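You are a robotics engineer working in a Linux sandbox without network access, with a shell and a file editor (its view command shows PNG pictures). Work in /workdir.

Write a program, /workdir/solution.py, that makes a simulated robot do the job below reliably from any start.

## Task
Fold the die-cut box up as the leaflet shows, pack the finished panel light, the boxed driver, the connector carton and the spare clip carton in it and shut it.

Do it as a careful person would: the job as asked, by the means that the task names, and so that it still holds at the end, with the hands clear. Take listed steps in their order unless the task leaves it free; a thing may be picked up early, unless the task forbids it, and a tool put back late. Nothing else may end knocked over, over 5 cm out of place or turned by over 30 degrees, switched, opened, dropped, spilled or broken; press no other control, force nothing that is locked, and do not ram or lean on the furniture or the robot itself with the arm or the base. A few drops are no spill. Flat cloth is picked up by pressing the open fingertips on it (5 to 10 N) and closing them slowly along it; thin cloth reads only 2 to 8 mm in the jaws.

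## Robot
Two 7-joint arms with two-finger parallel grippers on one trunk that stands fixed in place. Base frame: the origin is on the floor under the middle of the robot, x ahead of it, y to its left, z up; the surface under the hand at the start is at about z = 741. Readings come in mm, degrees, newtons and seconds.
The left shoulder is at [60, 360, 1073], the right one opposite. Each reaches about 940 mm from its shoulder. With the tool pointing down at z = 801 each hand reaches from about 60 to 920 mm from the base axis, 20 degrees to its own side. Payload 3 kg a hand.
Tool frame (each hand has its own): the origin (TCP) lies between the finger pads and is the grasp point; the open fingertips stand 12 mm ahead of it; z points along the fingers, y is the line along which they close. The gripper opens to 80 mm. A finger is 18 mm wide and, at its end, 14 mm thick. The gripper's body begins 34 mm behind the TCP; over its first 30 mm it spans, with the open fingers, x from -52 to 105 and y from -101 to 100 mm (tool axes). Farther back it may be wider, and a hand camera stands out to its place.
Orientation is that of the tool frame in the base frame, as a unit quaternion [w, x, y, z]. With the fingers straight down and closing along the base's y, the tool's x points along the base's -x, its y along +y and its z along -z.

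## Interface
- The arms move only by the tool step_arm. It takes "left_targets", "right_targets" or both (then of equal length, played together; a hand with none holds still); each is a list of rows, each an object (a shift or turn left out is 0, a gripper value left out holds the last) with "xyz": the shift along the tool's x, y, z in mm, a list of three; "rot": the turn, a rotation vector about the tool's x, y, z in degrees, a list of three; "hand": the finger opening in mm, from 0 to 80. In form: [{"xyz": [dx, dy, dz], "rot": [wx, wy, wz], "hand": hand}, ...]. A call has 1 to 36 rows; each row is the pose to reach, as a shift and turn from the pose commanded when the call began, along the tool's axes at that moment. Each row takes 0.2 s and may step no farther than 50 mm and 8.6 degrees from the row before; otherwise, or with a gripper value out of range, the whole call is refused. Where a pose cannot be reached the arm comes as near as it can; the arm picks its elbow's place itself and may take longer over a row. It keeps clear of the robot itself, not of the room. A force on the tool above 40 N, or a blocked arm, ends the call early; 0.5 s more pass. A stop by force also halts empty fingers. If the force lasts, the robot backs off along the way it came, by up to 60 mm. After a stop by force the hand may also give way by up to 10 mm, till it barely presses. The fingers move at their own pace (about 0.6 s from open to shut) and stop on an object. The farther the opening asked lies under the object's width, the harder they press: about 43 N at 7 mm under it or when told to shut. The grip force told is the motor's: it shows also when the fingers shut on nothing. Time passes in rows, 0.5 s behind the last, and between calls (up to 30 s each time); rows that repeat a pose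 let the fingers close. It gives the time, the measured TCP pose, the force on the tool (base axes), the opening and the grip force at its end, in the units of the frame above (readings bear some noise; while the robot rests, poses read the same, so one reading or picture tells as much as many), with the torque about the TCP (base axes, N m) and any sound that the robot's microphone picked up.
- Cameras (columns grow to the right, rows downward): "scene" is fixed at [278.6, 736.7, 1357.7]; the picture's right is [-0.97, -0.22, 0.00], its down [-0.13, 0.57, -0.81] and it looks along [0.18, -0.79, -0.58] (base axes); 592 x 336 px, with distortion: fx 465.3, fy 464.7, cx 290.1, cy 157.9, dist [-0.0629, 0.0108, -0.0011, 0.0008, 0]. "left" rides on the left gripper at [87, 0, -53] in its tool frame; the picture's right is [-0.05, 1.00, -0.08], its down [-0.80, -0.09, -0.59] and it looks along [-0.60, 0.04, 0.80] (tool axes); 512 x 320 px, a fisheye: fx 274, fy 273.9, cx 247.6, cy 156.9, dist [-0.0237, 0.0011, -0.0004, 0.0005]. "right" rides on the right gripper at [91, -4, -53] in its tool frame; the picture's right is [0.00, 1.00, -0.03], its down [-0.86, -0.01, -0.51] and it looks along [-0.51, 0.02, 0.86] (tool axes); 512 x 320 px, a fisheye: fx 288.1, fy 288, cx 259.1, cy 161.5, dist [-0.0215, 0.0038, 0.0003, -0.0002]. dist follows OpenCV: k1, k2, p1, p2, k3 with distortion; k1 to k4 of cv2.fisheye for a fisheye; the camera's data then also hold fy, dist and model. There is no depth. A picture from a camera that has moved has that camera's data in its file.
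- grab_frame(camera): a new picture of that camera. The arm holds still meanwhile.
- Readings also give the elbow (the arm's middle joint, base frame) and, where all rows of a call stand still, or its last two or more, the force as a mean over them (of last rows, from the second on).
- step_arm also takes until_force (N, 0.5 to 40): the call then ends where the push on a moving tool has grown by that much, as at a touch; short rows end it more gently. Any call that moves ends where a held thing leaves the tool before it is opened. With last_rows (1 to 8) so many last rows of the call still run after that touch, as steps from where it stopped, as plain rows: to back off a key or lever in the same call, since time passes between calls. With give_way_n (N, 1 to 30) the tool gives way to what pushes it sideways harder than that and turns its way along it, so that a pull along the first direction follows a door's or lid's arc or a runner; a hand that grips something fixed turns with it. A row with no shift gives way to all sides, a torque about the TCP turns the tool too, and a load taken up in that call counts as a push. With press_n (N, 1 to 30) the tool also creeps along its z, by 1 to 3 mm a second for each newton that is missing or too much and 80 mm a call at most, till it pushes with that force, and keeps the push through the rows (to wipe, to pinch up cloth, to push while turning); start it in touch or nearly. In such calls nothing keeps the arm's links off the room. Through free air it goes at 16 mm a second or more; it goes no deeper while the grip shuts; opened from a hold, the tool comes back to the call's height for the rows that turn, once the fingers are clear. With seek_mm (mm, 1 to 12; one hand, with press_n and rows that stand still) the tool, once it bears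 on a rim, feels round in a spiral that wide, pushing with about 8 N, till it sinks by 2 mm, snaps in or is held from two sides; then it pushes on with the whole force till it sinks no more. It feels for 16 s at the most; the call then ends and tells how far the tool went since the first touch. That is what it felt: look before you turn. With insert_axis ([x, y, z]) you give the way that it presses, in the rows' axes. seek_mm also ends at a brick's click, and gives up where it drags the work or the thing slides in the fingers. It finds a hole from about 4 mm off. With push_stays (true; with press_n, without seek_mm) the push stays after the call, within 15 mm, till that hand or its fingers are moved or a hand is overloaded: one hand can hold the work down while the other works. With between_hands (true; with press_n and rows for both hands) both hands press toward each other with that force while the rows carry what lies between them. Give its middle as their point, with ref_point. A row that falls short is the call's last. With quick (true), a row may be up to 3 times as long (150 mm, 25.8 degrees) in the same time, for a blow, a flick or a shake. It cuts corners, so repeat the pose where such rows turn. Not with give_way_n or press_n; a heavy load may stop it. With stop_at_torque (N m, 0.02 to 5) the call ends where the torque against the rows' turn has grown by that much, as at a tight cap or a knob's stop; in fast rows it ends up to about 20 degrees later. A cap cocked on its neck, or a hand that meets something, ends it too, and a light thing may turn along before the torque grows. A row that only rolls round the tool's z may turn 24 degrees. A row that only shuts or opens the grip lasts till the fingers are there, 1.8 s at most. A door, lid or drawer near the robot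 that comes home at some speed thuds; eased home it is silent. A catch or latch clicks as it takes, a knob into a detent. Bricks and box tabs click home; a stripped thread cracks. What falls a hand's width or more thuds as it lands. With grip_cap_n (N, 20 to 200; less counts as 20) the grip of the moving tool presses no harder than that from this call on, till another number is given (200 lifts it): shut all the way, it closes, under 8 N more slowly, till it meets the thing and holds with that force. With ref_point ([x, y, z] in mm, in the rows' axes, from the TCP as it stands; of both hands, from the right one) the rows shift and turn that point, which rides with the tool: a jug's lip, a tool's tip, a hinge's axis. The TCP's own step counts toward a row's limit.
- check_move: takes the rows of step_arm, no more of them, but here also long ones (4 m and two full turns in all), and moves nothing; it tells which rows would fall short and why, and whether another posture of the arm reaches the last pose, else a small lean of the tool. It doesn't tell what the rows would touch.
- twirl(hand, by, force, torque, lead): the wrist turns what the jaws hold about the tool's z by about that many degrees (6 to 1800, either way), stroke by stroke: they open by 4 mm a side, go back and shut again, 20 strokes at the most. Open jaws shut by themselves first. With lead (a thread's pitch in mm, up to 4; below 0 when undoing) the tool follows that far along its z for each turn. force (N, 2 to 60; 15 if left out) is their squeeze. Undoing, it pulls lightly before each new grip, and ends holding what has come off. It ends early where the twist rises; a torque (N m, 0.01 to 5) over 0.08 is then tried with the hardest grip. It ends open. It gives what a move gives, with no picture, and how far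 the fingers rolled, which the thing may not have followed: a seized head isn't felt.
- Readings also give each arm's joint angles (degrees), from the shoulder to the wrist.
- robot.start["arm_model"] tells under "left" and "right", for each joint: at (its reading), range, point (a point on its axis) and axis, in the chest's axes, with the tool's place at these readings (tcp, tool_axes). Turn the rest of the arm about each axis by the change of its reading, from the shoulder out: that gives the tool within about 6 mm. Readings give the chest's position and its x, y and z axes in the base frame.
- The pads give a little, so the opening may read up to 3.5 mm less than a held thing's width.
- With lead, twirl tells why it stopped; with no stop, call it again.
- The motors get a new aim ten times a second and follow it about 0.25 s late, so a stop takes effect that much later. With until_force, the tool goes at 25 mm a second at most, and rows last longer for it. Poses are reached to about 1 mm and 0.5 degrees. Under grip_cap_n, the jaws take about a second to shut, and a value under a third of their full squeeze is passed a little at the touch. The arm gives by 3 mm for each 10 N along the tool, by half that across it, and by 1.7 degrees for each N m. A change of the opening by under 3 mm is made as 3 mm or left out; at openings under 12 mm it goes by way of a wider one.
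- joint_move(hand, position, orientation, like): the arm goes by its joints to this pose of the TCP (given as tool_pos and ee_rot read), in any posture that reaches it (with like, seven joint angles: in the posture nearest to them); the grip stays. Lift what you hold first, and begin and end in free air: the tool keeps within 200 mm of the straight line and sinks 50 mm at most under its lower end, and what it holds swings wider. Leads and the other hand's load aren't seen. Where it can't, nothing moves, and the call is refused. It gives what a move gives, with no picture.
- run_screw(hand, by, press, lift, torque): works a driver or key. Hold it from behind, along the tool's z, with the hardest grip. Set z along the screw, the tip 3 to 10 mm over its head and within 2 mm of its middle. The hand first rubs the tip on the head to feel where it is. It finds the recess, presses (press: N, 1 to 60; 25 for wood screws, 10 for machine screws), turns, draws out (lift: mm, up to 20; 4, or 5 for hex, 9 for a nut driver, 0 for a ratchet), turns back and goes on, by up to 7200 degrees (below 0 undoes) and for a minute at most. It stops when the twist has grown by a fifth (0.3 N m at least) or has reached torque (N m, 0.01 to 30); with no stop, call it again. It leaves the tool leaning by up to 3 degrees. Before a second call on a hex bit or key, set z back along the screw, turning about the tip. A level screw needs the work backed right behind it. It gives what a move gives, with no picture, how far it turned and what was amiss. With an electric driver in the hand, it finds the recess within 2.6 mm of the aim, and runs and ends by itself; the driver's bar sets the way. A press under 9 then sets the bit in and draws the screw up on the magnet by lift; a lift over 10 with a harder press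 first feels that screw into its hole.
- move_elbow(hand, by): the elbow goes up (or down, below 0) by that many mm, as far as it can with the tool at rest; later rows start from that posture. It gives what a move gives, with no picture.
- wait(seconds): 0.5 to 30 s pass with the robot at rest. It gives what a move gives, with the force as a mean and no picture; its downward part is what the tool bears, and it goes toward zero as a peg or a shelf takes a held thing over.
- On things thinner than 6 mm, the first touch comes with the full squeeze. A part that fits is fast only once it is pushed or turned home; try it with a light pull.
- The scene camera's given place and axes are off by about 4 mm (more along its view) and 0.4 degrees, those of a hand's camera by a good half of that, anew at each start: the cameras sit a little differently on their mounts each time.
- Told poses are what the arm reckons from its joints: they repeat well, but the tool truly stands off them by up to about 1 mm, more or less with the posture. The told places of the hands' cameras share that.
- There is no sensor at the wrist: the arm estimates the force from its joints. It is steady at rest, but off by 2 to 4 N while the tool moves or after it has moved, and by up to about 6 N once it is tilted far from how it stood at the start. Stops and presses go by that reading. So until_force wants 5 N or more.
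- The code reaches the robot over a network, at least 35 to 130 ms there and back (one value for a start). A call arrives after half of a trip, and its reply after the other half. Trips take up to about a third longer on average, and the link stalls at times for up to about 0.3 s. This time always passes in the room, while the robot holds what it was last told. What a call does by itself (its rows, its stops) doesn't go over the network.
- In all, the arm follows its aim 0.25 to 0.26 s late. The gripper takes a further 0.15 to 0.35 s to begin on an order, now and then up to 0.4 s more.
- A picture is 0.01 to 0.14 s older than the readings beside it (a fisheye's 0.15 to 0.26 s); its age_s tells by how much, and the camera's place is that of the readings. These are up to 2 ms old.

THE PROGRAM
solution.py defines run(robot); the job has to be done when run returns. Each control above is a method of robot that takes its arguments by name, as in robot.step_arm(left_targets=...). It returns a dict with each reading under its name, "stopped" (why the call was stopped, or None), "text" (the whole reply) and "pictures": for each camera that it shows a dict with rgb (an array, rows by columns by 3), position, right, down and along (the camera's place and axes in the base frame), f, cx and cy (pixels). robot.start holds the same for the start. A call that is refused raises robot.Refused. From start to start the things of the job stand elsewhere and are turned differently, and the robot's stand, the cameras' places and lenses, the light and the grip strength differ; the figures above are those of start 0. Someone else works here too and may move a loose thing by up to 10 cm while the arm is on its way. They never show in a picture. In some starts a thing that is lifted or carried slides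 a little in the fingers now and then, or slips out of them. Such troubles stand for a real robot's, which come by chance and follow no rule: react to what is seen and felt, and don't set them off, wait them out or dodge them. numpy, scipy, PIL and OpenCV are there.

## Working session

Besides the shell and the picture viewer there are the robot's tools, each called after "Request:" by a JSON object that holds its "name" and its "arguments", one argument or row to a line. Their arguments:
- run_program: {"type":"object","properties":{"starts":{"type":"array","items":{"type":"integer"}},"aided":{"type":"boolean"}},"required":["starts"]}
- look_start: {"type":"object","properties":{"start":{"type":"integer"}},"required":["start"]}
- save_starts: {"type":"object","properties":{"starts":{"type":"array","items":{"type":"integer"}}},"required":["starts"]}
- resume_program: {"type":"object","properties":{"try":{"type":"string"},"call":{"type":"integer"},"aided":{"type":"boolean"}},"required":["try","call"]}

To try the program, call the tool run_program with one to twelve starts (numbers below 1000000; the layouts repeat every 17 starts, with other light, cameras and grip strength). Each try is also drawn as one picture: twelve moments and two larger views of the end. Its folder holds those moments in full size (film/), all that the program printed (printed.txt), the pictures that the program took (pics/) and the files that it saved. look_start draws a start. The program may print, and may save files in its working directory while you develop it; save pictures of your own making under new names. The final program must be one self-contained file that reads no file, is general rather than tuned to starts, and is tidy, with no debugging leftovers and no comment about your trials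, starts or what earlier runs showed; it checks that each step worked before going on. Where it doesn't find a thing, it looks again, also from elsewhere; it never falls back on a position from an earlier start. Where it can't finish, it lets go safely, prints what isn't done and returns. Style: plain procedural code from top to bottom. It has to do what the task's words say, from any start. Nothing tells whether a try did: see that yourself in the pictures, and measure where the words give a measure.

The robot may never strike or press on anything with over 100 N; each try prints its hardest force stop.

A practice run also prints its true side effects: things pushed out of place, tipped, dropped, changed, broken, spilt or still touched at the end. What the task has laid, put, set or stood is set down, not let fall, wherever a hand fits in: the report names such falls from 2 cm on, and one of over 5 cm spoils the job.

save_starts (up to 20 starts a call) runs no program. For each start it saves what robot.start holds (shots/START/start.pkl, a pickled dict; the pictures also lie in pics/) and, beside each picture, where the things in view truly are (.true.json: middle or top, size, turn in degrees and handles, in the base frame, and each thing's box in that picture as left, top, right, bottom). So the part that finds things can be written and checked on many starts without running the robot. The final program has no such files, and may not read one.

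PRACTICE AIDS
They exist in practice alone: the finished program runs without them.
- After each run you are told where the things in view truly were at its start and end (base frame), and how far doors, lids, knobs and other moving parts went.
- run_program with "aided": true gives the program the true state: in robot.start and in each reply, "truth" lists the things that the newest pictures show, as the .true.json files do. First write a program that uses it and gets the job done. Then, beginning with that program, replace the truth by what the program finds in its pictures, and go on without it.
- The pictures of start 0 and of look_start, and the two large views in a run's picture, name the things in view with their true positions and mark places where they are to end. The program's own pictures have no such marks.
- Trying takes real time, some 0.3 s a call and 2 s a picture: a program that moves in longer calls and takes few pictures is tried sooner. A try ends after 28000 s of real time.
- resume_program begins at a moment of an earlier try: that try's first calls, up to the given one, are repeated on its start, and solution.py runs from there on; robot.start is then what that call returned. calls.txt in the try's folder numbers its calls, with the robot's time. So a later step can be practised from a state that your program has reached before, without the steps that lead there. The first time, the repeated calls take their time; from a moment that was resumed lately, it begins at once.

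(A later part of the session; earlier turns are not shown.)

```bash
cd /workdir && cat s2.py
```

```text
# ---------------------------------------------------------------- cameras

def block(xs, ys, zs):
    return np.array([[x, y, z] for x in xs for y in ys for z in zs], float)


HAND_BLOCKS = [block((-32, 32), (-102, 102), (-32, -105)), block((-56, 108), (-26, 26), (-50, -100)),
               block((64, 108), (-26, 26), (-30, -60)), block((-55, 55), (-85, 85), (-105, -260))]


def project(view, points):
    """Where points show in a hand camera's fisheye picture."""
    x, y, z = np.moveaxis((points - view['eye']) @ view['axes'], -1, 0)
    radius = np.hypot(x, y) + 1e-9
    angle = np.minimum(np.arctan2(radius, z), 1.4)
    scale = angle * np.polyval([*view['dist'][::-1], 1], angle ** 2) / radius
    return np.stack([view['cx'] + view['f'] * x * scale, view['cy'] + view['fy'] * y * scale], -1)


def pick(image, pixels):
    """The image's values at these pixels; 0 outside it."""
    flat = pixels.reshape(-1, 2).astype(np.float32)
    padded = np.vstack([flat, np.zeros((1000 - len(flat) % 1000, 2), np.float32)]).reshape(-1, 1000, 2)
    values = cv2.remap(image, padded, None, cv2.INTER_LINEAR).reshape(-1, *image.shape[2:])
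    return values[:len(flat)].reshape(pixels.shape[:-1] + image.shape[2:])


def robot_free(view):
    """1 where the picture shows no part of the robot's hands and forearms, else 0."""
    mask = np.ones(view['rgb'].shape[:2], np.float32)
    for hand in HANDS:
        position, rotation = tool_pose(hand)
        half = reading(hand, 'grip_width') / 2
        finger = np.vstack([block((-11, 11), (half - 3, half + 16), (14,)),
                            block((-14, 14), (half - 3, half + 32), (-20, -36))])
        parts = [finger, finger * [1, -1, 1]] + HAND_BLOCKS[:1 if hand == view['hand'] else None]
        parts = [part @ rotation.T + position for part in parts]
        if hand != view['hand']:
            joints = arm_pose(hand, reading(hand, 'joint angles'))[2]
            parts.append(np.vstack([joint + block(*[(-75, 75)] * 3) for joint in joints[[3, 4, 6]]]))
        for part in parts:
            points = np.linspace(part[:, None], part[None], 7).reshape(-1, 3)
            rays = points - view['eye']
            points = points[rays @ view['axes'][:, 2] > 0.2 * norm(rays)]
            if len(points):
                cv2.fillConvexPoly(mask, cv2.convexHull(project(view, points).astype(np.int32)), 0)
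    mask[:2] = mask[-2:] = mask[:, :2] = mask[:, -2:] = 0
    return mask


def remounted(view, error):
    """The view with its camera shifted (mm) and turned (degrees) along its own axes."""
    turn = cv2.Rodrigues(np.radians(error[3:]))[0]
    return dict(view, eye=view['eye'] + view['axes'] @ error[:3], axes=view['axes'] @ turn)


def take_view(hand):
    job.reply = job.robot.wait(seconds=0.5)
    view = dict(job.robot.grab_frame(camera=hand)['pictures'][hand], hand=hand)
    view['eye'] = np.array(view['position'], float)
    view['axes'] = np.column_stack([view['right'], view['down'], view['along']])
    view['rgb'] = cv2.GaussianBlur(view['rgb'].astype(np.float32), (0, 0), 0.7)
    view['free'] = robot_free(view)
    return remounted(view, job.mount[hand])


# An outline is (pixels, inward normals, shade): points along the edges that a model shows in one
# view, and for each the change of colour (a unit vector) that is expected on stepping inward.

def edge_profiles(view, outline, reach):
    """How strongly the expected edge shows at each offset along the normals."""
    pixels, normals, shade = outline
    offsets = np.arange(-reach - 1, reach + 1.1, 0.5)
    probes = pixels[:, None] + offsets[:, None] * normals[:, None]
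    colours = pick(view['rgb'], probes)
    along = np.einsum('nkc,nc->nk', colours, shade)
    strength = (along[:, 2:] - along[:, :-2]) / (colours.mean((1, 2))[:, None] + 20)
    shown = (pick(view['free'], probes).min(1) > 0.99) & shade.any(1)
    return offsets[1:-1], strength * shown[:, None], shown


def edge_count(view, outline, reach):
    """How many points of the outline lie on an edge, and how many are in view."""
    _, strength, shown = edge_profiles(view, outline, reach)
    return np.tanh(np.maximum(strength.max(1), 0) ** 2 / 0.012).sum(), shown.sum()


def edge_evidence(views, model, values, reach=1):
    return np.sum([edge_count(view, model(values, view), reach) for view in views], 0)


def fit_outline(views, model, guess, doubt, reaches=(10, 6, 3, 2)):
    """Adjust a model's values until its outline lies on the pictures' edges."""
    values, doubt = np.array(guess, float), np.array(doubt, float)
    for reach in reaches:
        slopes, gaps = [], []
        for view in views:
            outline = model(values, view)
            offsets, strength, _ = edge_profiles(view, outline, reach)
            best = (strength * (1 - 0.5 * (offsets / offsets[-1]) ** 2))[:, 1:-1].argmax(1) + 1
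            before, peak, after = (strength[np.arange(len(best)), best + k] for k in (-1, 0, 1))
            good = (peak > 0.06) & (2 * peak > before + after)
            between = np.clip((after - before) / np.maximum(2 * peak - before - after, 1e-6) / 4, -0.5, 0.5)
            moved = [model(values + 0.01 * unit, view)[0] - outline[0] for unit in np.eye(len(values))]
            slopes.append(np.einsum('knc,nc->nk', moved, outline[1])[good] / 0.01)
            gaps.append((offsets[best] + between)[good])
        slopes, gaps, change = np.vstack(slopes), np.concatenate(gaps), np.zeros(len(values))
        for width in np.geomspace(reach, 0.3 + reach / 10, 8):
            weighted = slopes.T / (1 + ((gaps - slopes @ change) / width) ** 2) ** 2
            change = np.linalg.solve(weighted @ slopes + np.diag(doubt ** -2),
                                     weighted @ gaps + (guess - values) / doubt ** 2)
        values += change
    return values


def polygon_samples(corners, spacing):
    """Points along a flat polygon's edges, and for each a neighbour along the edge and one inside."""
    corners = np.array(corners, float)
    samples = []
    for a, b in zip(corners, np.roll(corners, -1, 0)):
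        count = int(norm(b - a) // spacing)
        along = (b - a) / norm(b - a)
        inward = corners.mean(0) - a - along * ((corners.mean(0) - a) @ along)
        for t in (np.arange(count) + 0.5) / max(count, 1):
            samples.append(a + (b - a) * t + np.array([0 * along, along, inward / norm(inward)]))
    return np.array(samples)


def outline_of(view, samples, shade):
    here, along, inside = np.moveaxis(project(view, samples), 1, 0)
    normals = (along - here)[:, ::-1] * [1, -1] / (norm(along - here)[:, None] + 1e-9)
    normals *= np.sign(np.sum(normals * (inside - here), 1))[:, None]
    return here, normals, np.broadcast_to(shade, (len(here), 3))


# ---------------------------------------------------------------- the box's shape

def mirrored(half):
    return half + [(-u, v) for u, v in half[::-1]]


def die_cut():
    """The panels as name: (parent, point on the crease, direction away from the crease, corners)."""
    panels = {
        'floor': (None, None, None, mirrored([(119.5, -97.5), (119.5, 97.5)])),
        'front': ('floor', (0, 97.5), (0, 1), mirrored([(120, 97.5), (120, 150.5)])),
        'ledge': ('front', (0, 150.5), (0, 1), mirrored([(116.5, 150.5), (116.5, 157.4)])),
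        'inner': ('ledge', (0, 157.4), (0, 1), mirrored([(116.5, 157.4), (113.5, 209)])),
        'back': ('floor', (0, -97.5), (0, -1), mirrored([(119.5, -97.5), (119.5, -150.5)])),
        'lid': ('back', (0, -150.5), (0, -1), mirrored([(115, -150.5), (115, -335.7)])),
        'flap': ('lid', (0, -335.7), (0, -1), mirrored([(109, -335.7), (97, -380)]))}
    for s, side in ((1, 'far'), (-1, 'near')):
        wall = [(119.5, -94.3), (172.8, -94.3), (172.8, 94.3), (119.5, 94.3)]
        ear = [(122.5, 94.3), (171, 94.3), (171, 134), (160, 154), (122.5, 154)]
        wing = [(115, -154), (128, -161), (141, -177), (157.5, -207), (157.5, -313), (115, -330)]
        panels[f'{side} side'] = 'floor', (119.5 * s, 0), (s, 0), np.multiply(wall, (s, 1))
        panels[f'{side} wing'] = 'lid', (115 * s, 0), (s, 0), np.multiply(wing, (s, 1))
        for t, end in ((1, 'front'), (-1, 'back')):
            panels[f'{side} {end} ear'] = f'{side} side', (0, 94.3 * t), (0, t), np.multiply(ear, (s, t))
    return panels


PANELS = die_cut()
PANEL_SAMPLES = {name: polygon_samples(panel[3], 8) for name, panel in PANELS.items()}
SLOT_SAMPLES = np.vstack([polygon_samples([(u, 88.5), (u + 37, 88.5), (u + 37, 93), (u, 93)], 2.2) for u in (-84, 47)])
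TABLE, BROWN, WHITE = range(3)
SHADES = np.zeros((3, 3, 3))
SHADES[BROWN, TABLE] = 0.85, 0.52, 0.05
SHADES[WHITE, TABLE] = 0.58, 0.58, 0.58
SHADES[WHITE, BROWN] = -0.1, 0.35, 0.93
SHADES[BROWN, WHITE] = 0.1, -0.35, -0.93


def panel_frames(origin, yaw, folds):
    """For each panel, the rotation and shift that take its flat (u, v, 0) to its middle plane."""
    frames = {'floor': (spin(UP, yaw), origin + 1.5 * UP)}
    for name, (parent, crease, away, _) in list(PANELS.items())[1:]:
        rotation, shift = frames[parent]
        turned = rotation @ spin([away[1], -away[0], 0], folds[name])
        frames[name] = turned, shift + (rotation - turned)[:, :2] @ crease
    return frames


def in_polygon(points, corners):
    corners = np.array(corners, float)
    normals = (np.roll(corners, -1, 0) - corners)[:, ::-1] * [1, -1]
    sides = points @ normals.T > np.sum(corners * normals, 1)
    return sides.all(-1) | ~sides.any(-1)


def first_hits(eye, points, frames):
    """The colour and the number of the panel that the rays toward these points meet first."""
    nearest, colour, panel = np.full(len(points), np.inf), np.full(len(points), TABLE), np.full(len(points), -1)
    for number, (name, (rotation, shift)) in enumerate(frames.items()):
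        start, rays = (eye - shift) @ rotation, (points - eye) @ rotation
        length = (1.5 * np.sign(start[2]) - start[2]) / (rays[:, 2] + 1e-9)
        hit = (0 < length) & (length < nearest) & in_polygon(start[:2] + length[:, None] * rays[:, :2], PANELS[name][3])
        nearest[hit], colour[hit], panel[hit] = length[hit], BROWN if start[2] > 0 else WHITE, number
    return colour, panel


def box_edges(view, origin, yaw, folds):
    """Points along the edges of the box's panels and slots, and their shades as this view shows them."""
    frames = panel_frames(origin, yaw, folds)
    samples, owners, facing = [], [], []
    for number, (name, (rotation, shift)) in enumerate(frames.items()):
        height = (view['eye'] - shift) @ rotation[:, 2]
        samples.append(PANEL_SAMPLES[name] @ rotation[:, :2].T + shift + 1.5 * np.sign(height) * rotation[:, 2])
        owners.append(np.full(len(samples[-1]), number))
        facing.append(abs(height) / norm(samples[-1][:, 0] - view['eye']))
    samples = np.vstack(samples)
    slots = SLOT_SAMPLES @ spin(UP, yaw)[:, :2].T + origin + 3 * UP
    inward = samples[:, 2] - samples[:, 0]
    probes = np.vstack([samples[:, 0] + 3 * inward, samples[:, 0] - 7 * inward, slots[:, 0]])
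    (inside, outside, _), (panel, _, over_slot) = (np.split(part, [len(samples), 2 * len(samples)])
                                                   for part in first_hits(view['eye'], probes, frames))
    shown = (panel == np.concatenate(owners)) & (np.concatenate(facing) > 0.12)
    shades = [SHADES[inside, outside] * shown[:, None], -SHADES[BROWN, TABLE] * (over_slot == 0)[:, None]]
    return np.vstack([samples, slots]), np.vstack(shades)


def box_outline(view, origin, yaw, folds):
    return outline_of(view, *box_edges(view, origin, yaw, folds))


def covered_by_box(points, origin, yaw):
    """Which points of the table lie under the flat blank."""
    flat = (points - origin[:2]) @ spin(UP, yaw)[:2, :2]
    return np.any([in_polygon(flat, panel[3]) for panel in PANELS.values()], 0)


# ---------------------------------------------------------------- surveying the table

CELL = 4.0
GRID = np.dstack(np.meshgrid(np.arange(200, 1200, CELL), np.arange(-900, 800, CELL), indexing='ij'))


def from_above(view, height):
    """The picture laid on a level plane over GRID, and where it covers that plane."""
    pixels = project(view, np.dstack([GRID, np.full(GRID.shape[:2], height)]))
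    return pick(view['rgb'], pixels), pick(view['free'], pixels) > 0.99


def find_blank(views, height):
    """Search the table for the flat blank's outline. Returns its origin, its yaw and the share that fits."""
    slopes = np.zeros((2, *GRID.shape[:2]), np.float32)
    for view in views:
        colours, seen = from_above(view, height)
        redness = np.log(colours[..., 0] + 10) - 0.5 * np.log(colours[..., 2] + 10)
        slope = np.array([ndimage.gaussian_filter(redness, 1.5, order) for order in ((1, 0), (0, 1))])
        slopes += slope / np.hypot(np.hypot(*slope), 0.06) * ndimage.binary_erosion(seen, iterations=5)
    samples = np.vstack(list(PANEL_SAMPLES.values()))
    inward = samples[:, 2] - samples[:, 0]
    outer = ~covered_by_box(samples[:, 0] - 7 * inward, np.zeros(2), 0)
    best = []
    for yaw in range(-80, 81, 2):
        turn = spin(UP, yaw)[:2, :2]
        cells = np.round(samples[outer, 0] @ turn.T / CELL).astype(int) + 100
        pattern = np.zeros((201, 201, 2), np.float32)
        pattern[tuple(cells.T)] = inward[outer] @ turn.T
        score = sum(cv2.filter2D(slopes[k], -1, pattern[..., k], borderType=cv2.BORDER_CONSTANT) for k in (0, 1))
        best.append((score.max(), *GRID.reshape(-1, 2)[score.argmax()], height, yaw))

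    def model(values, view):
        return box_outline(view, values[:3], values[3], dict.fromkeys(PANELS, 0))
    values = fit_outline(views, model, max(best)[1:], (30, 30, 15, 5))
    found, in_view = edge_evidence(views, model, values, 2)
    return values[:3], values[3], found / max(in_view, 150)


def against_table(view, height):
    """The view from above as (brightness, redness, blueness) relative to the bare table, and its cover."""
    colours, seen = from_above(view, height)
    logs = ndimage.gaussian_filter(np.log(colours + 12), (0.7, 0.7, 0))
    tones = np.dstack([logs.mean(2), logs[..., 0] - logs[..., 1], logs[..., 2] - logs[..., 1]])
    seen = ndimage.binary_erosion(seen, iterations=2)
    sample = seen & job.bare
    return tones - np.median(tones[sample if sample.sum() > 50 else seen], 0), seen


def largest_patch(mask):
    patches = ndimage.label(mask)[0]
    return patches == np.bincount(patches[mask], minlength=2)[1:].argmax() + 1


def table_depth(points):
    """How far points lie beyond the table's near edge."""
    return points[..., 0] - np.polyval(job.edge, points[..., 1])


def map_table(views):
    """Find the bare table, its near edge and the leaflet that stands at its back."""
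    blank = covered_by_box(GRID, job.origin, job.yaw)
    away = ndimage.distance_transform_edt(~blank) * CELL
    job.bare = (away > 15) & (away < 130) & (GRID[..., 0] > job.origin[0] - 100)
    dark, bright, looks = np.zeros((3, *blank.shape))
    for view in views:
        tones, seen = against_table(view, job.origin[2])
        looks += seen
        dark += seen & (tones[..., 0] < 0.4) & (norm(tones[..., 1:]) < 0.11)
        bright += seen & (tones[..., 0] > 0.5)
    bare = ndimage.binary_opening(ndimage.binary_closing(dark > 0), np.ones((7, 7)))
    rim = bare[1:] & ~bare[:-1] & (np.roll(looks, 3, 0)[1:] > 0) & (away[1:] > 12)
    rim = GRID[1:][rim & (GRID[1:, :, 0] < job.origin[0])]
    lines = []
    for slope in np.arange(-0.3, 0.3, 0.005):
        counts, steps = np.histogram(rim[:, 0] - slope * rim[:, 1], np.arange(210, 700, 2))
        counts = np.convolve(counts, np.ones(5), 'same')
        lines.append((counts.max(), slope, steps[counts.argmax()]))
    count, *job.edge = max(lines)
    if count < 40:
        raise Stuck("the table's edge was not found")
    depth = table_depth(GRID)
    job.bare = largest_patch((bare | (away < 15)) & (depth > 0) & (depth < 660))
    hull = cv2.convexHull(np.argwhere(job.bare)[:, ::-1].astype(np.int32))
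    job.table = cv2.fillConvexPoly(np.zeros(blank.shape, np.uint8), hull, 1) > 0
    job.bare &= bare
    tall = ndimage.binary_closing((bright > 0) & ~bare & (away > 8) & (depth > 330) & (depth < 560), iterations=2)
    job.leaflet = GRID[ndimage.binary_opening(tall & (abs(GRID[..., 1]) < 400), np.ones((9, 9)))]


# ---------------------------------------------------------------- finding the things

def search_box(views, spread):
    """The box's rough place (x, y, yaw) within this many mm of where it was."""
    edges = [box_edges(view, job.origin, job.yaw, job.folds) for view in views]
    edges = [(samples[shades.any(1)][::2] - job.origin, shades[shades.any(1)][::2]) for samples, shades in edges]
    steps = np.arange(-spread, spread + 1, 8)
    scores = []
    for x, y, turn in block(steps, steps, np.arange(-(spread // 24), spread // 24 + 1) * 3):
        score = -0.1 * norm([x, y, 4 * turn])
        for view, (samples, shades) in zip(views, edges):
            outline = outline_of(view, samples @ spin(UP, turn).T + job.origin + [x, y, 0], shades)
            score += edge_count(view, outline, 4)[0]
        scores.append((score, job.origin[0] + x, job.origin[1] + y, job.yaw + turn))
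    return max(scores)[1:]


def fit_box(views, creases, spread):
    """Update the box's place and the angles of these creases. Returns the share of its outline that fits."""
    def model(values, view):
        folds = job.folds | dict(zip(creases, values[3:]))
        return box_outline(view, np.r_[values[:2], job.origin[2]], values[2], folds)
    guess = [*search_box(views, spread), *(job.folds[name] for name in creases)]
    doubt = [5, 5, 2] + [10] * len(creases)
    values = fit_outline(views, model, guess, doubt, (9, 5, 3))
    for k in range(3, len(values)):
        trials = [np.r_[values[:k], angle, values[k + 1:]] for angle in range(0, 110, 4)]
        scores = [np.dot(edge_evidence(views, model, trial, 2), (1, -0.4)) - abs(trial[k] - guess[k]) / 10
                  for trial in trials]
        values = trials[np.argmax(scores)]
    values = fit_outline(views, model, values, doubt, (3, 2))
    found, in_view = edge_evidence(views, model, values, 1.5)
    share = found / max(in_view, 30)
    if share > 0.5:
        job.origin[:2], job.yaw = values[:2], values[2]
        job.folds.update(zip(creases, values[3:]))
    return share


def look(hands, *creases):
    """Measure anew where the box stands and how far these creases are folded."""
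    views = [take_view(hand) for hand in hands]
    if fit_box(views, creases, 24) <= 0.5 and fit_box(views, creases, 112) <= 0.5:
        raise Stuck('the box is not where or how it should be')
    return views


LAMP_RIM = polygon_samples(85 * heading(np.arange(0, 360, 5)).T, 7)
BLUE = (-2.6, 3.4)
CARTONS = {  # size, weights of redness and blueness that single out its colour, shade of its edge
    'boxed driver': ((70, 36, 22), BLUE, (0.2, 0.45, 0.87)),
    'connector carton': ((42, 30, 20), (1.45, -1.45), (0.93, 0.33, -0.15)),
    'spare clip carton': ((42, 34, 20), (-4.0, -2.0), (0.05, 0.95, 0.3))}


def find_lamp(views):
    """The middle and the yaw of the panel light as it stands on edge, its flange to the left."""
    def model(values, view):
        rotation = spin(UP, values[2]) @ spin([1, 0, 0], 92)
        rim = LAMP_RIM @ rotation[:, :2].T + [*values[:2], job.origin[2] + 89] - 15 * rotation[:, 2]
        return outline_of(view, rim, SHADES[WHITE, TABLE] * (rim[:, 0, 2:] > job.origin[2] + 70))
    fits = [(0, 0, 0, 0)]
    for view in views:
        tones, seen = against_table(view, job.origin[2] + 10)
        rack = largest_patch(seen & (tones[..., 1:] @ BLUE > 1) & job.table & (GRID[..., 1] > job.origin[1]))
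        tones, seen = against_table(view, job.origin[2] + 150)
        white = seen & (tones[..., 0] > 0.6) & (norm(tones[..., 1:]) < 0.2)
        cells = GRID[largest_patch(white & ndimage.binary_dilation(rack, iterations=20))]
        for shift in block((-20, 0, 20, 40), (-8, 8), (0,)) if len(cells) > 50 else ():
            values = fit_outline(views, model, [*cells.mean(0), 0] + shift, (30, 30, 10))
            found, in_view = edge_evidence(views, model, values, 2)
            fits.append((found / max(in_view, 30), *values))
    share, x, y, yaw = max(fits)
    return SimpleNamespace(middle=np.array([x, y, job.origin[2] + 89]), yaw=yaw) if share > 0.5 else None


def carton_outline(view, values, size, base, shade):
    samples = polygon_samples(mirrored([(size[0] / 2, -size[1] / 2), (size[0] / 2, size[1] / 2)]), 4)
    foot = samples @ spin(UP, values[2])[:, :2].T + [*values[:2], base]
    facing = np.sum((foot[:, 0] - foot[:, 2]) * (view['eye'] - foot[:, 0]), 1) > 60
    weights = np.r_[np.ones(len(foot)), facing]
    return outline_of(view, np.vstack([foot + size[2] * UP, foot]), weights[:, None] * shade)


def find_carton(name, views, lift=0):
    """A carton that lies on any of its faces, lift mm above the table, or None."""
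    size, hue, shade = CARTONS[name]
    base, fits = job.origin[2] + lift, []
    for view in views:
        tones, seen = against_table(view, base + 20)
        coloured = ndimage.binary_closing(tones[..., 1:] @ hue > 1, iterations=2) & seen
        patches = ndimage.label(coloured & (norm(GRID - job.rack[:2]) > 140))[0]
        areas = np.bincount(patches.ravel()) * CELL ** 2 / (size[0] * size[1])
        cells = GRID[largest_patch(((0.25 < areas) & (areas < 3))[patches] & job.table)]
        for order in ((0, 1, 2), (0, 2, 1), (1, 2, 0)) if len(cells) else ():
            lying = np.take(size, order)

            def model(values, view):
                return carton_outline(view, values, lying, base, shade)
            for yaw in range(0, 180, 20):
                values = fit_outline(views, model, [*cells.mean(0), yaw], (20, 20, 30), (6, 4, 2))
                found, in_view = edge_evidence(views, model, values)
                fits.append((found / max(in_view, 30) + 0.1 * (order[2] == 2), *values, *lying))
    if not fits or max(fits)[0] < 0.55:
        return None
    _, x, y, yaw, *lying = max(fits)
    return SimpleNamespace(foot=np.array([x, y, base]), yaw=yaw, size=lying, share=max(fits)[0])
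```

```bash
cd /workdir && cat s4.py && cat dev.py && cat B.py L.sh E.py
```

```text
# ---------------------------------------------------------------- packing

LAMP_PLACE = np.array([26.0, -10.0])
CARTON_LANE = -86.5


def take_lamp():
    """Lift the panel light out of its rack by its top."""
    for _ in range(3):
        views = []
        for shift in ((-50, -80), (-10, 80)):
            travel('left', [raised(job.aim['left'], 260), (job.rack + [*shift, 250], orient(180, 12), 80)])
            views.append(take_view('left'))
        lamp = find_lamp(views)
        if lamp is None:
            continue
        job.rack = lamp.middle
        grasp = lamp.middle + 58 * UP, orient(180 + lamp.yaw), 70
        travel('left', [shifted(grasp, 100 * UP)])
        set_elbow('left', 0)
        travel('left', [shifted(grasp, 50 * UP)], step=20)
        if not go('left', [grasp], step=3, until_force=6) and 32 < set_fingers('left', 0, grip_cap_n=200) < 40:
            if not go('left', [shifted(grasp[:2], 85 * UP)], step=10) and holds_something('left'):
                return
        set_fingers('left', 70)
    raise Stuck('the panel light could not be lifted')


def lay_lamp():
    """Lean the light on the front wall, face up, let it go, and push it off the wall."""
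    along, across = box_vector(0, *heading(35)), box_vector(0, *heading(125))
    leaning = box_point(24, 87.3, 56.8) + 29 * along + 18 * across, box_orient(0, 0, 55)
    if go('left', [(box_point(24, 120, 235), box_orient(0)), shifted(leaning, 70 * UP), shifted(leaning, 25 * UP)], step=25):
        raise Stuck('the panel light slipped')
    feel('left', shifted(leaning, -8 * UP))
    resting = job.aim['left']
    go('left', [opened(resting, width) for width in (36, 38, 42, 46, 50, 54, 54, 54)])
    travel('left', [shifted(resting, 55 * along), shifted(resting, 55 * along + 40 * UP)], step=12)
    upright = box_orient(90)
    travel('left', [(box_point(25, 160, 170), upright, 0), (box_point(25, 135, 110), upright)])
    go('left', [(box_point(25, v, z), upright) for v, z in ((112, 102), (104, 96), (98, 92))], step=2.5)


def find_lamp_in_box(views):
    """Where the light's face lies in the tray, as (u, v), or None unless it lies flat."""
    def model(values, view):
        return outline_of(view, LAMP_RIM @ np.eye(2, 3) + box_point(*values, 39), SHADES[WHITE, BROWN])
    fits = []
    for u, v, _ in block((0, 15, 30), (-25, -10, 5), (0,)):
        values = fit_outline(views, model, (u, v), (20, 20))
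        found, in_view = edge_evidence(views, model, values)
        fits.append((found / max(in_view, 60), *values))
    return np.array(max(fits)[1:]) if max(fits)[0] > 0.55 else None


def slide_lamp(u, v, shift):
    """Press lightly on the light's face and slide it."""
    upright = box_orient(90)
    hover('left', (box_point(u, v, 66), upright, 0), 92)
    idle = reading('left', 'ft_force')
    if not feel('left', (box_point(u, v, 45), upright)):
        raise Stuck('the panel light was not felt')
    pose = job.aim['left']
    go('left', [pose] * 3 + [shifted(pose, box_vector(*shift, 0))], press_n=float(np.clip(6 + idle[2], 2, 12)), step=2)
    travel('left', [raised(job.aim['left'], 110)])
    stand_aside('left', 150)


def pinch_flap():
    hover('right', flap_grip(0, 92, 40, 32), 110, 5)
    if not 0.5 < set_fingers('right', 0, grip_cap_n=200) < 8:
        raise Stuck('the flap was not gripped')


def pack_lamp():
    shift_tray(min(90, job.rack[1] - 300))
    pinch_flap()
    take_lamp()
    lay_lamp()
    slide_lamp(25, -35, (0, -30))
    for _ in range(4):
        place = find_lamp_in_box(look(['left']))
        if place is None:
            slide_lamp(25, -35, (0, -10))
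        elif np.any(abs(place - LAMP_PLACE) > (2.5, 3)):
            slide_lamp(*place, LAMP_PLACE - place)
        else:
            stand_aside('left', 300)
            set_fingers('right', 40)
            stand_aside('right')
            return
    raise Stuck('the panel light does not lie in its place')


def lower_carton(v, width):
    """Carry the held carton over the lid, and set it down beside the light. Returns whether it lies there."""
    upright = box_orient(180)
    position = job.aim['right'][0]
    corner = np.array([min(position[0], job.origin[0] + 60), position[1], position[2]]), job.aim['right'][1]
    if go('right', [corner, (box_point(CARTON_LANE + 30, -230, 98), upright), (box_point(CARTON_LANE, v, 98), upright)], step=25):
        return False
    for u in CARTON_LANE + np.array([0, -5, 5]):
        if go('right', [(box_point(u, v, 88), upright)], step=10):
            return False
        if not go('right', [(box_point(u, v, 34), upright)], step=3, until_force=6):
            feel('right', (box_point(u, v, 19), upright))
        if not holds_something('right'):
            return False
        if in_box(job.aim['right'][0])[2] < 38:
            set_fingers('right', width + 5)
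            travel('right', [raised(job.aim['right'], 95)], step=10)
            return True
        go('right', [raised(job.aim['right'], 88)], step=10)
    raise Stuck('a carton does not fit in')


def nudge(start, end):
    """Push a carton along its lane with the shut fingers."""
    upright = job.aim['right'][1]
    travel('right', [(box_point(CARTON_LANE, start, 95), upright, 0), (box_point(CARTON_LANE, start, 75), upright)])
    if not go('right', [(box_point(CARTON_LANE, start, 26), upright)], step=3, until_force=6):
        go('right', [(box_point(CARTON_LANE, end, 26), upright)], step=3, until_force=6)
    away = shifted(job.aim['right'], box_vector(0, 4 * np.sign(start - end), 0))
    travel('right', [away, raised(away, 95)], step=15)


def pack_carton(name, span, v):
    for _ in range(5):
        spot_carton(name)
        grasp = choose_grasp(name, [span], [0])
        if grasp is None:
            set_aside(name, distance_to(covered_by_box(GRID, job.origin, job.yaw)))
        elif take_carton(name, grasp) and lower_carton(v, reading('right', 'grip_width')):
            del job.cartons[name]
            return
    raise Stuck(f'the {name} could not be packed')


def pack_cartons():
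    look(HANDS)
    pack_carton('boxed driver', 0, -24)
    nudge(33, -5)
    pack_carton('connector carton', 1, 38)
    nudge(2, 35)
    pack_carton('spare clip carton', 1, 15)
    stand_aside('right')
    look(HANDS)


# ---------------------------------------------------------------- shutting

def astride_corner(angle, flap, slide=0, slack=0):
    """One fingertip on the lid's back, the other bending the flap in to this angle."""
    reach = np.array([55.2, 1.5]) + 26 * heading(flap) + 1.5 * heading(flap - 90)
    return shifted(behind_lid(angle, 130, angle - 180 + bearing(reach), norm(reach) + slack), box_vector(0, slide, 0))


def ease_lid_up():
    """Lift the lid by its flap once, so that it rests a little above the table."""
    pinch_flap()
    go('right', [flap_grip(56 * t, 92 - 17 * t, 0, 32) for t in np.linspace(0, 1, 14)])
    travel('right', [flap_grip(56 * t, 92 - 17 * t, 0, 32) for t in np.linspace(1, 0.25, 8)]
           + [flap_grip(14, 88, 40, 32)] * 4 + [flap_grip(14, 88, 40, 80)])
    job.folds['back'] = 12


def shut_lid():
    pinch_side(40)
    ease_lid_up()
    let_side_go()
    stand_aside('left', 300)
    look(HANDS, 'back')
    hook_under(185.2)
    go('right', [behind_lid(angle, np.interp(angle, (5, 30, 90), (174, 168, 160))) for angle in np.linspace(5, 100, 28)])
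    go('right', [behind_lid(102, 150, -45), astride_corner(105, 90, slack=12)], step=8)
    for angles in ((105, 130), (130, 150), (150, 163), (163, 169)):
        way = [astride_corner(angle, np.interp(angle, (105, 130), (95, 108)), np.interp(angle, (105, 160), (0, 10)))
               for angle in np.linspace(*angles, 8)]
        if go('right', way, until_force=12):
            raise Stuck('the lid jammed')
    for angles in ((169, 175), (175, 181)):
        go('right', [behind_lid(angle, 140, -10) for angle in np.linspace(*angles, 8)], until_force=12, step=4)
    go('right', [job.aim['right']] * 10, press_n=12)
    travel('right', [raised(job.aim['right'], 130)], step=8)
    stand_aside('right')
    job.folds.update(back=90, lid=90, flap=90)
    look(HANDS, 'lid')
    if job.folds['lid'] < 87:
        raise Stuck('the lid is not down')


# ---------------------------------------------------------------- the whole job

def begin(robot):
    job.robot, job.reply, job.arms, job.heard = robot, robot.start, robot.start['arm_model'], ''
    job.aim = {hand: tool_pose(hand) for hand in HANDS}
    job.mount = {hand: np.zeros(6) for hand in HANDS}
    job.folds = dict.fromkeys(PANELS, 0)


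STEPS = [survey, clear_work_place, slide_blank, check_cameras, fold_sides, fold_ears, fold_front, crease_lid,
         pack_lamp, pack_cartons, shut_lid]


# ================================================================ practice only
import pickle, traceback, zlib, base64, sys, time
DEV = SimpleNamespace(n=0, truth={}, states={}, looks=[], views=[], override=True, t0=time.time())
np.set_printoptions(suppress=True, precision=1, legacy='1.25')
def log(*a):
    with open('log.txt', 'a') as f: f.write(' '.join(map(str, a)) + '\n')
def num(v, d=0):
    return ' '.join(f'{x:.{d}f}' for x in np.ravel(v))
class Proxy:
    def __init__(self, robot):
        self.r, self.Refused, self.start = robot, robot.Refused, robot.start
        if 'left_tool_pos' not in self.start: self.start = self.wait(seconds=0.5)
    def __getattr__(self, name):
        def call(**kw):
            DEV.n += 1
            try: r = getattr(self.r, name)(**kw)
            except self.Refused as e:
                log(f' #{DEV.n} REFUSED {name}', str(e)[:150]); raise
            if name == 'grab_frame':
                DEV.truth.update({t['name']: t for t in r.get('truth', [])}); DEV.rgb = r['pictures'][kw['camera']]['rgb']
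            elif name != 'wait':
                DEV.truth = {}
            if name in ('step_arm', 'joint_move') and hasattr(job, 'origin'):
                f = sys._getframe(1)
                while f.f_code.co_name in ('move', 'go', 'travel', 'feel', 'set_fingers'): f = f.f_back
                Q = spin(UP, job.yaw)
                for h in HANDS:
                    if h + '_targets' in kw or kw.get('hand') == h:
                        p = np.array(r[h + '_tool_pos'])
                        st = '' if not r['stopped'] else 'touch' if 'changed by' in r['stopped'] else 'STOP ' + r['stopped'][8:100]
                        log(f" #{DEV.n} {f.f_code.co_name[:9]} {h[0]} [{num(in_box(p), 1)}] e[{num((p - job.aim[h][0]) @ Q)}] F[{num(np.array(r[h + '_ft_force']) @ Q)}] w{r[h + '_grip_width']:.1f}/{r[h + '_grasp_force']:.1f}",
                            f"o[{num(np.array(r[OTHER[h] + '_ft_force']) @ Q)}]", st, '|', num(r[h + '_joint angles']))
                extra = [l for l in r['text'].split('\n') if not l.startswith(('left_', 'right_', 'time_s', 'chest', 'left joints allow', 'right joints allow', 'stopped in', 'stops so far'))]
                if extra and name == 'step_arm': log(f' #{DEV.n} TEXT', ' / '.join(extra).replace('hand out of reach, approached as far as the arm can', 'OOR')[:200])
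            return r
        return call
def state():
    return pickle.dumps({k: v for k, v in vars(job).items() if k not in ('robot', 'reply')})
def true_box():
    T = DEV.truth
    if 'die-cut box' not in T: return None
    pts = [((0, 0), T['die-cut box']['centre'][:2])]
    back = T.get('die-cut box back wall', {}).get('now', 99)
    for n, p in (('front wall', (0, 97.5)), ('back wall', (0, -97.5)), ('left side', (119.5, 0)), ('right side', (-119.5, 0)), ('lid', (0, -150.5)), ('lid flap', (0, -335.7))):
        if 'die-cut box ' + n in T and ('lid' not in n or abs(back) < 3): pts.append((p, T['die-cut box ' + n]['pivot'][:2]))
    a, b = (np.array(x) @ [1, 1j] for x in zip(*pts))
    yaw = (T['die-cut box']['yaw']) % 360 - 180
    r = np.sum((b - b.mean()) * np.conj(a - a.mean())) + 3000 * np.exp(1j * np.radians(yaw)); r /= abs(r)
    c = b.mean() - r * a.mean()
    return np.array([c.real, c.imag, T['die-cut box']['foot_top_z'][0]]), np.degrees(np.angle(r))
TRUE_NAME = {n: 'die-cut box ' + {'front': 'front wall', 'ledge': 'wall top', 'inner': 'inner wall', 'back': 'back wall', 'flap': 'lid flap'}.get(n, n.replace('far', 'left').replace('near', 'right').replace('wing', 'lid wing')) for n in PANELS}
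def report(tag, creases=()):
    t = true_box()
    now = {n: DEV.truth[m]['now'] for n, m in TRUE_NAME.items() if m in DEV.truth}
    short = lambda n: ''.join(w[0] for w in n.split()) if ' ' in n else n[:3]
    txt = ' '.join(f"{short(n)}={now.get(n, np.nan):.0f}" + (f"({job.folds[n]:.0f})" if n in creases else '') for n in PANELS if n in creases or abs(now.get(n, 0)) > 1.5)
    err, over = '', ''
    if t:
        e = np.r_[(job.origin - t[0]) @ spin(UP, job.yaw), job.yaw - t[1]]; err = f'err[{num(e, 1)}]'
        if DEV.override and hasattr(DEV, 'cal') and (norm(e[:2]) > 3 or abs(e[3]) > 1.2):
            job.origin[:2], job.yaw, over = t[0][:2], t[1], 'OVERRIDE'
    for n in creases:
        if DEV.override and n in now and abs(now[n] - job.folds[n]) > 5: job.folds[n], over = now[n], over + ' OVERANGLE'
    log(f'LOOK #{DEV.n} {tag} [{num(job.origin)} {job.yaw:.1f}]', err, txt, over)
def things(tag):
    for n, t in DEV.truth.items():
        if n in CARTONS or 'light' in n: log(f'  {tag} {n[:9]} [{num(in_box(np.array(t["centre"])))}] yaw {t["yaw"] - job.yaw:.0f} tilt {t["tilt"]}')
def keep(kind, args, before):
    DEV.looks.append(dict(kind=kind, n=DEV.n, args=args, state=zlib.compress(before), truth=dict(DEV.truth), views=DEV.views)); DEV.views = []
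def wrap(name, after=None, mark=False):
    inner = globals()[name]
    def outer(*a, **k):
        before = state(); out = None
        if mark:
            DEV.states[DEV.n] = zlib.compress(before); log(f'== #{DEV.n} {name}', *[x for x in a if np.isscalar(x)], f"t={job.reply['time_s']:.0f} real={time.time() - DEV.t0:.0f}")
        try:
            out = inner(*a, **k); return out
        finally:
            if after: after(a, out, before)
    globals()[name] = outer
def after_view(a, v, before):
    DEV.views.append(dict(v, rgb=cv2.imencode('.png', DEV.rgb)[1], free=cv2.imencode('.png', v['free'].astype(np.uint8))[1], truth=dict(DEV.truth)))
def after_look(a, out, before):
    keep('look', a, before); report(''.join(h[0] for h in a[0]) + f' {getattr(DEV, "share", 0):.2f}', a[1:])
def after_carton(a, c, before):
    keep('carton', a[:1], before); t = {k: t for v in DEV.looks[-1]['views'] for k, t in v['truth'].items()}
    DEV.seen = dict(getattr(DEV, 'seen', {}), **t); t = DEV.seen.get(a[0])
    log('FIND', a[0][:9], c and f'[{num(c.foot[:2])}] {c.yaw:.0f} h{c.size[2]} s{c.share:.2f}', c and t and f"err[{num(c.foot[:2] - t['centre'][:2], 1)} {(c.yaw - t['yaw'] + 90) % 180 - 90:.0f}]")
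def after_lamp(a, c, before):
    t = {k: t for v in DEV.views for k, t in v['truth'].items()}; DEV.seen = t; t = t.get('finished panel light'); keep('lamp', (), before)
    log('FIND lamp', c and num(c.middle), c and t and f"err[{num(c.middle - t['centre'], 1)} {c.yaw - t['yaw']:.1f}]")
def after_cal(a, out, before):
    keep('cal', (), before); report('cal'); DEV.cal = 1; log('  mount', num(job.mount['left'], 2), '/', num(job.mount['right'], 2))
def after_in_box(a, out, before):
    log('FIND lamp in box', out); things('true')
wrap('take_view', after_view); wrap('look', after_look); wrap('find_carton', after_carton); wrap('find_lamp', after_lamp)
wrap('fit_box', lambda a, out, before: setattr(DEV, 'share', out or 0)); wrap('check_cameras', after_cal); wrap('find_lamp_in_box', after_in_box)
wrap('look_at_blank', lambda a, out, before: (keep('blank', (), before), report('blank')))
for _n in '''survey set_aside slide_blank check_cameras fold_sides stand_up crease_lid clear_work_place fold_ears fold_ear fold_front roll_front lock_front shift_tray fold_wing raise_back fold_flap
pack_lamp take_lamp lay_lamp pack_cartons pack_carton shut_lid hook_under'''.split():
    if _n in globals(): wrap(_n, mark=True)
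def rest(first='survey', last=None):
    names = [s.__name__ for s in STEPS]
    for n in names[names.index(first):names.index(last) + 1 if last else None]: globals()[n]()
def run(robot):
    DEV.n = FIRST_CALL
    proxy = Proxy(robot)
    try:
        if STATE:
            vars(job).update(pickle.loads(zlib.decompress(base64.b64decode(STATE))), robot=proxy, reply=proxy.start); DEV.cal = 1
        else: begin(proxy)
        exec(SCRIPT, globals())
        log('DONE')
    except Exception as e:
        log('FAIL', repr(e), ' < '.join(f'{f.name}:{f.lineno}' for f in traceback.extract_tb(e.__traceback__)[::-1] if f.name not in ('outer', 'run', '<module>')))
    pickle.dump((DEV.states, DEV.looks), open('dev.pkl', 'wb'))
    DEV.override = False
    for c in ('scene', 'left', 'right'): proxy.grab_frame(camera=c)
    report('end'); things('end')
#!/usr/bin/env python3
# B.py 'script' [run_dir call]
import sys,pickle,base64
src=''.join(open(f'/workdir/s{k}.py').read() for k in (1,2,3,4))+open('/workdir/dev.py').read()
state,first=None,0
if len(sys.argv)>2:
    first=int(sys.argv[3]);state=base64.b64encode(pickle.load(open(f'/workdir/runs/{sys.argv[2]}/dev.pkl','rb'))[0][first])
src+=f'SCRIPT = {sys.argv[1]!r}\nSTATE = {state!r}\nFIRST_CALL = {first}\n'
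compile(src,'solution.py','exec');open('/workdir/solution.py','w').write(src)
#!/bin/bash
# L.sh run_glob : summary ; L.sh run_glob from to [cols] : calls
for d in runs/$1*; do echo "--- $d"
if [ -z "$2" ]; then grep -E "^[A-Z=]|^  |STOP|TEXT|REFUSED" $d/log.txt | sed -e 's/ |.*//' | cut -c1-150
else awk -v a=$2 -v b=$3 'match($0,/#[0-9]+/){n=substr($0,RSTART+1,RLENGTH-1)+0} n>=a&&n<=b' $d/log.txt | { if [ -z "$4" ]; then sed -e 's/ |.*//'; else cat; fi; } | sed -e 's/-0\([] ]\)/0\1/g' | cut -c1-170; fi; done
def ed(f,*pairs):
    s=open('/workdir/'+f).read()
    for a,b in zip(pairs[::2],pairs[1::2]):
        assert s.count(a)==1,(s.count(a),a)
        s=s.replace(a,b)
    open('/workdir/'+f,'w').write(s)
def cut(f,a,b,new):
    s=open('/workdir/'+f).read();i=s.index(a);j=s.index(b,i+1) if b else len(s)
    open('/workdir/'+f,'w').write(s[:i]+new+s[j:])
```

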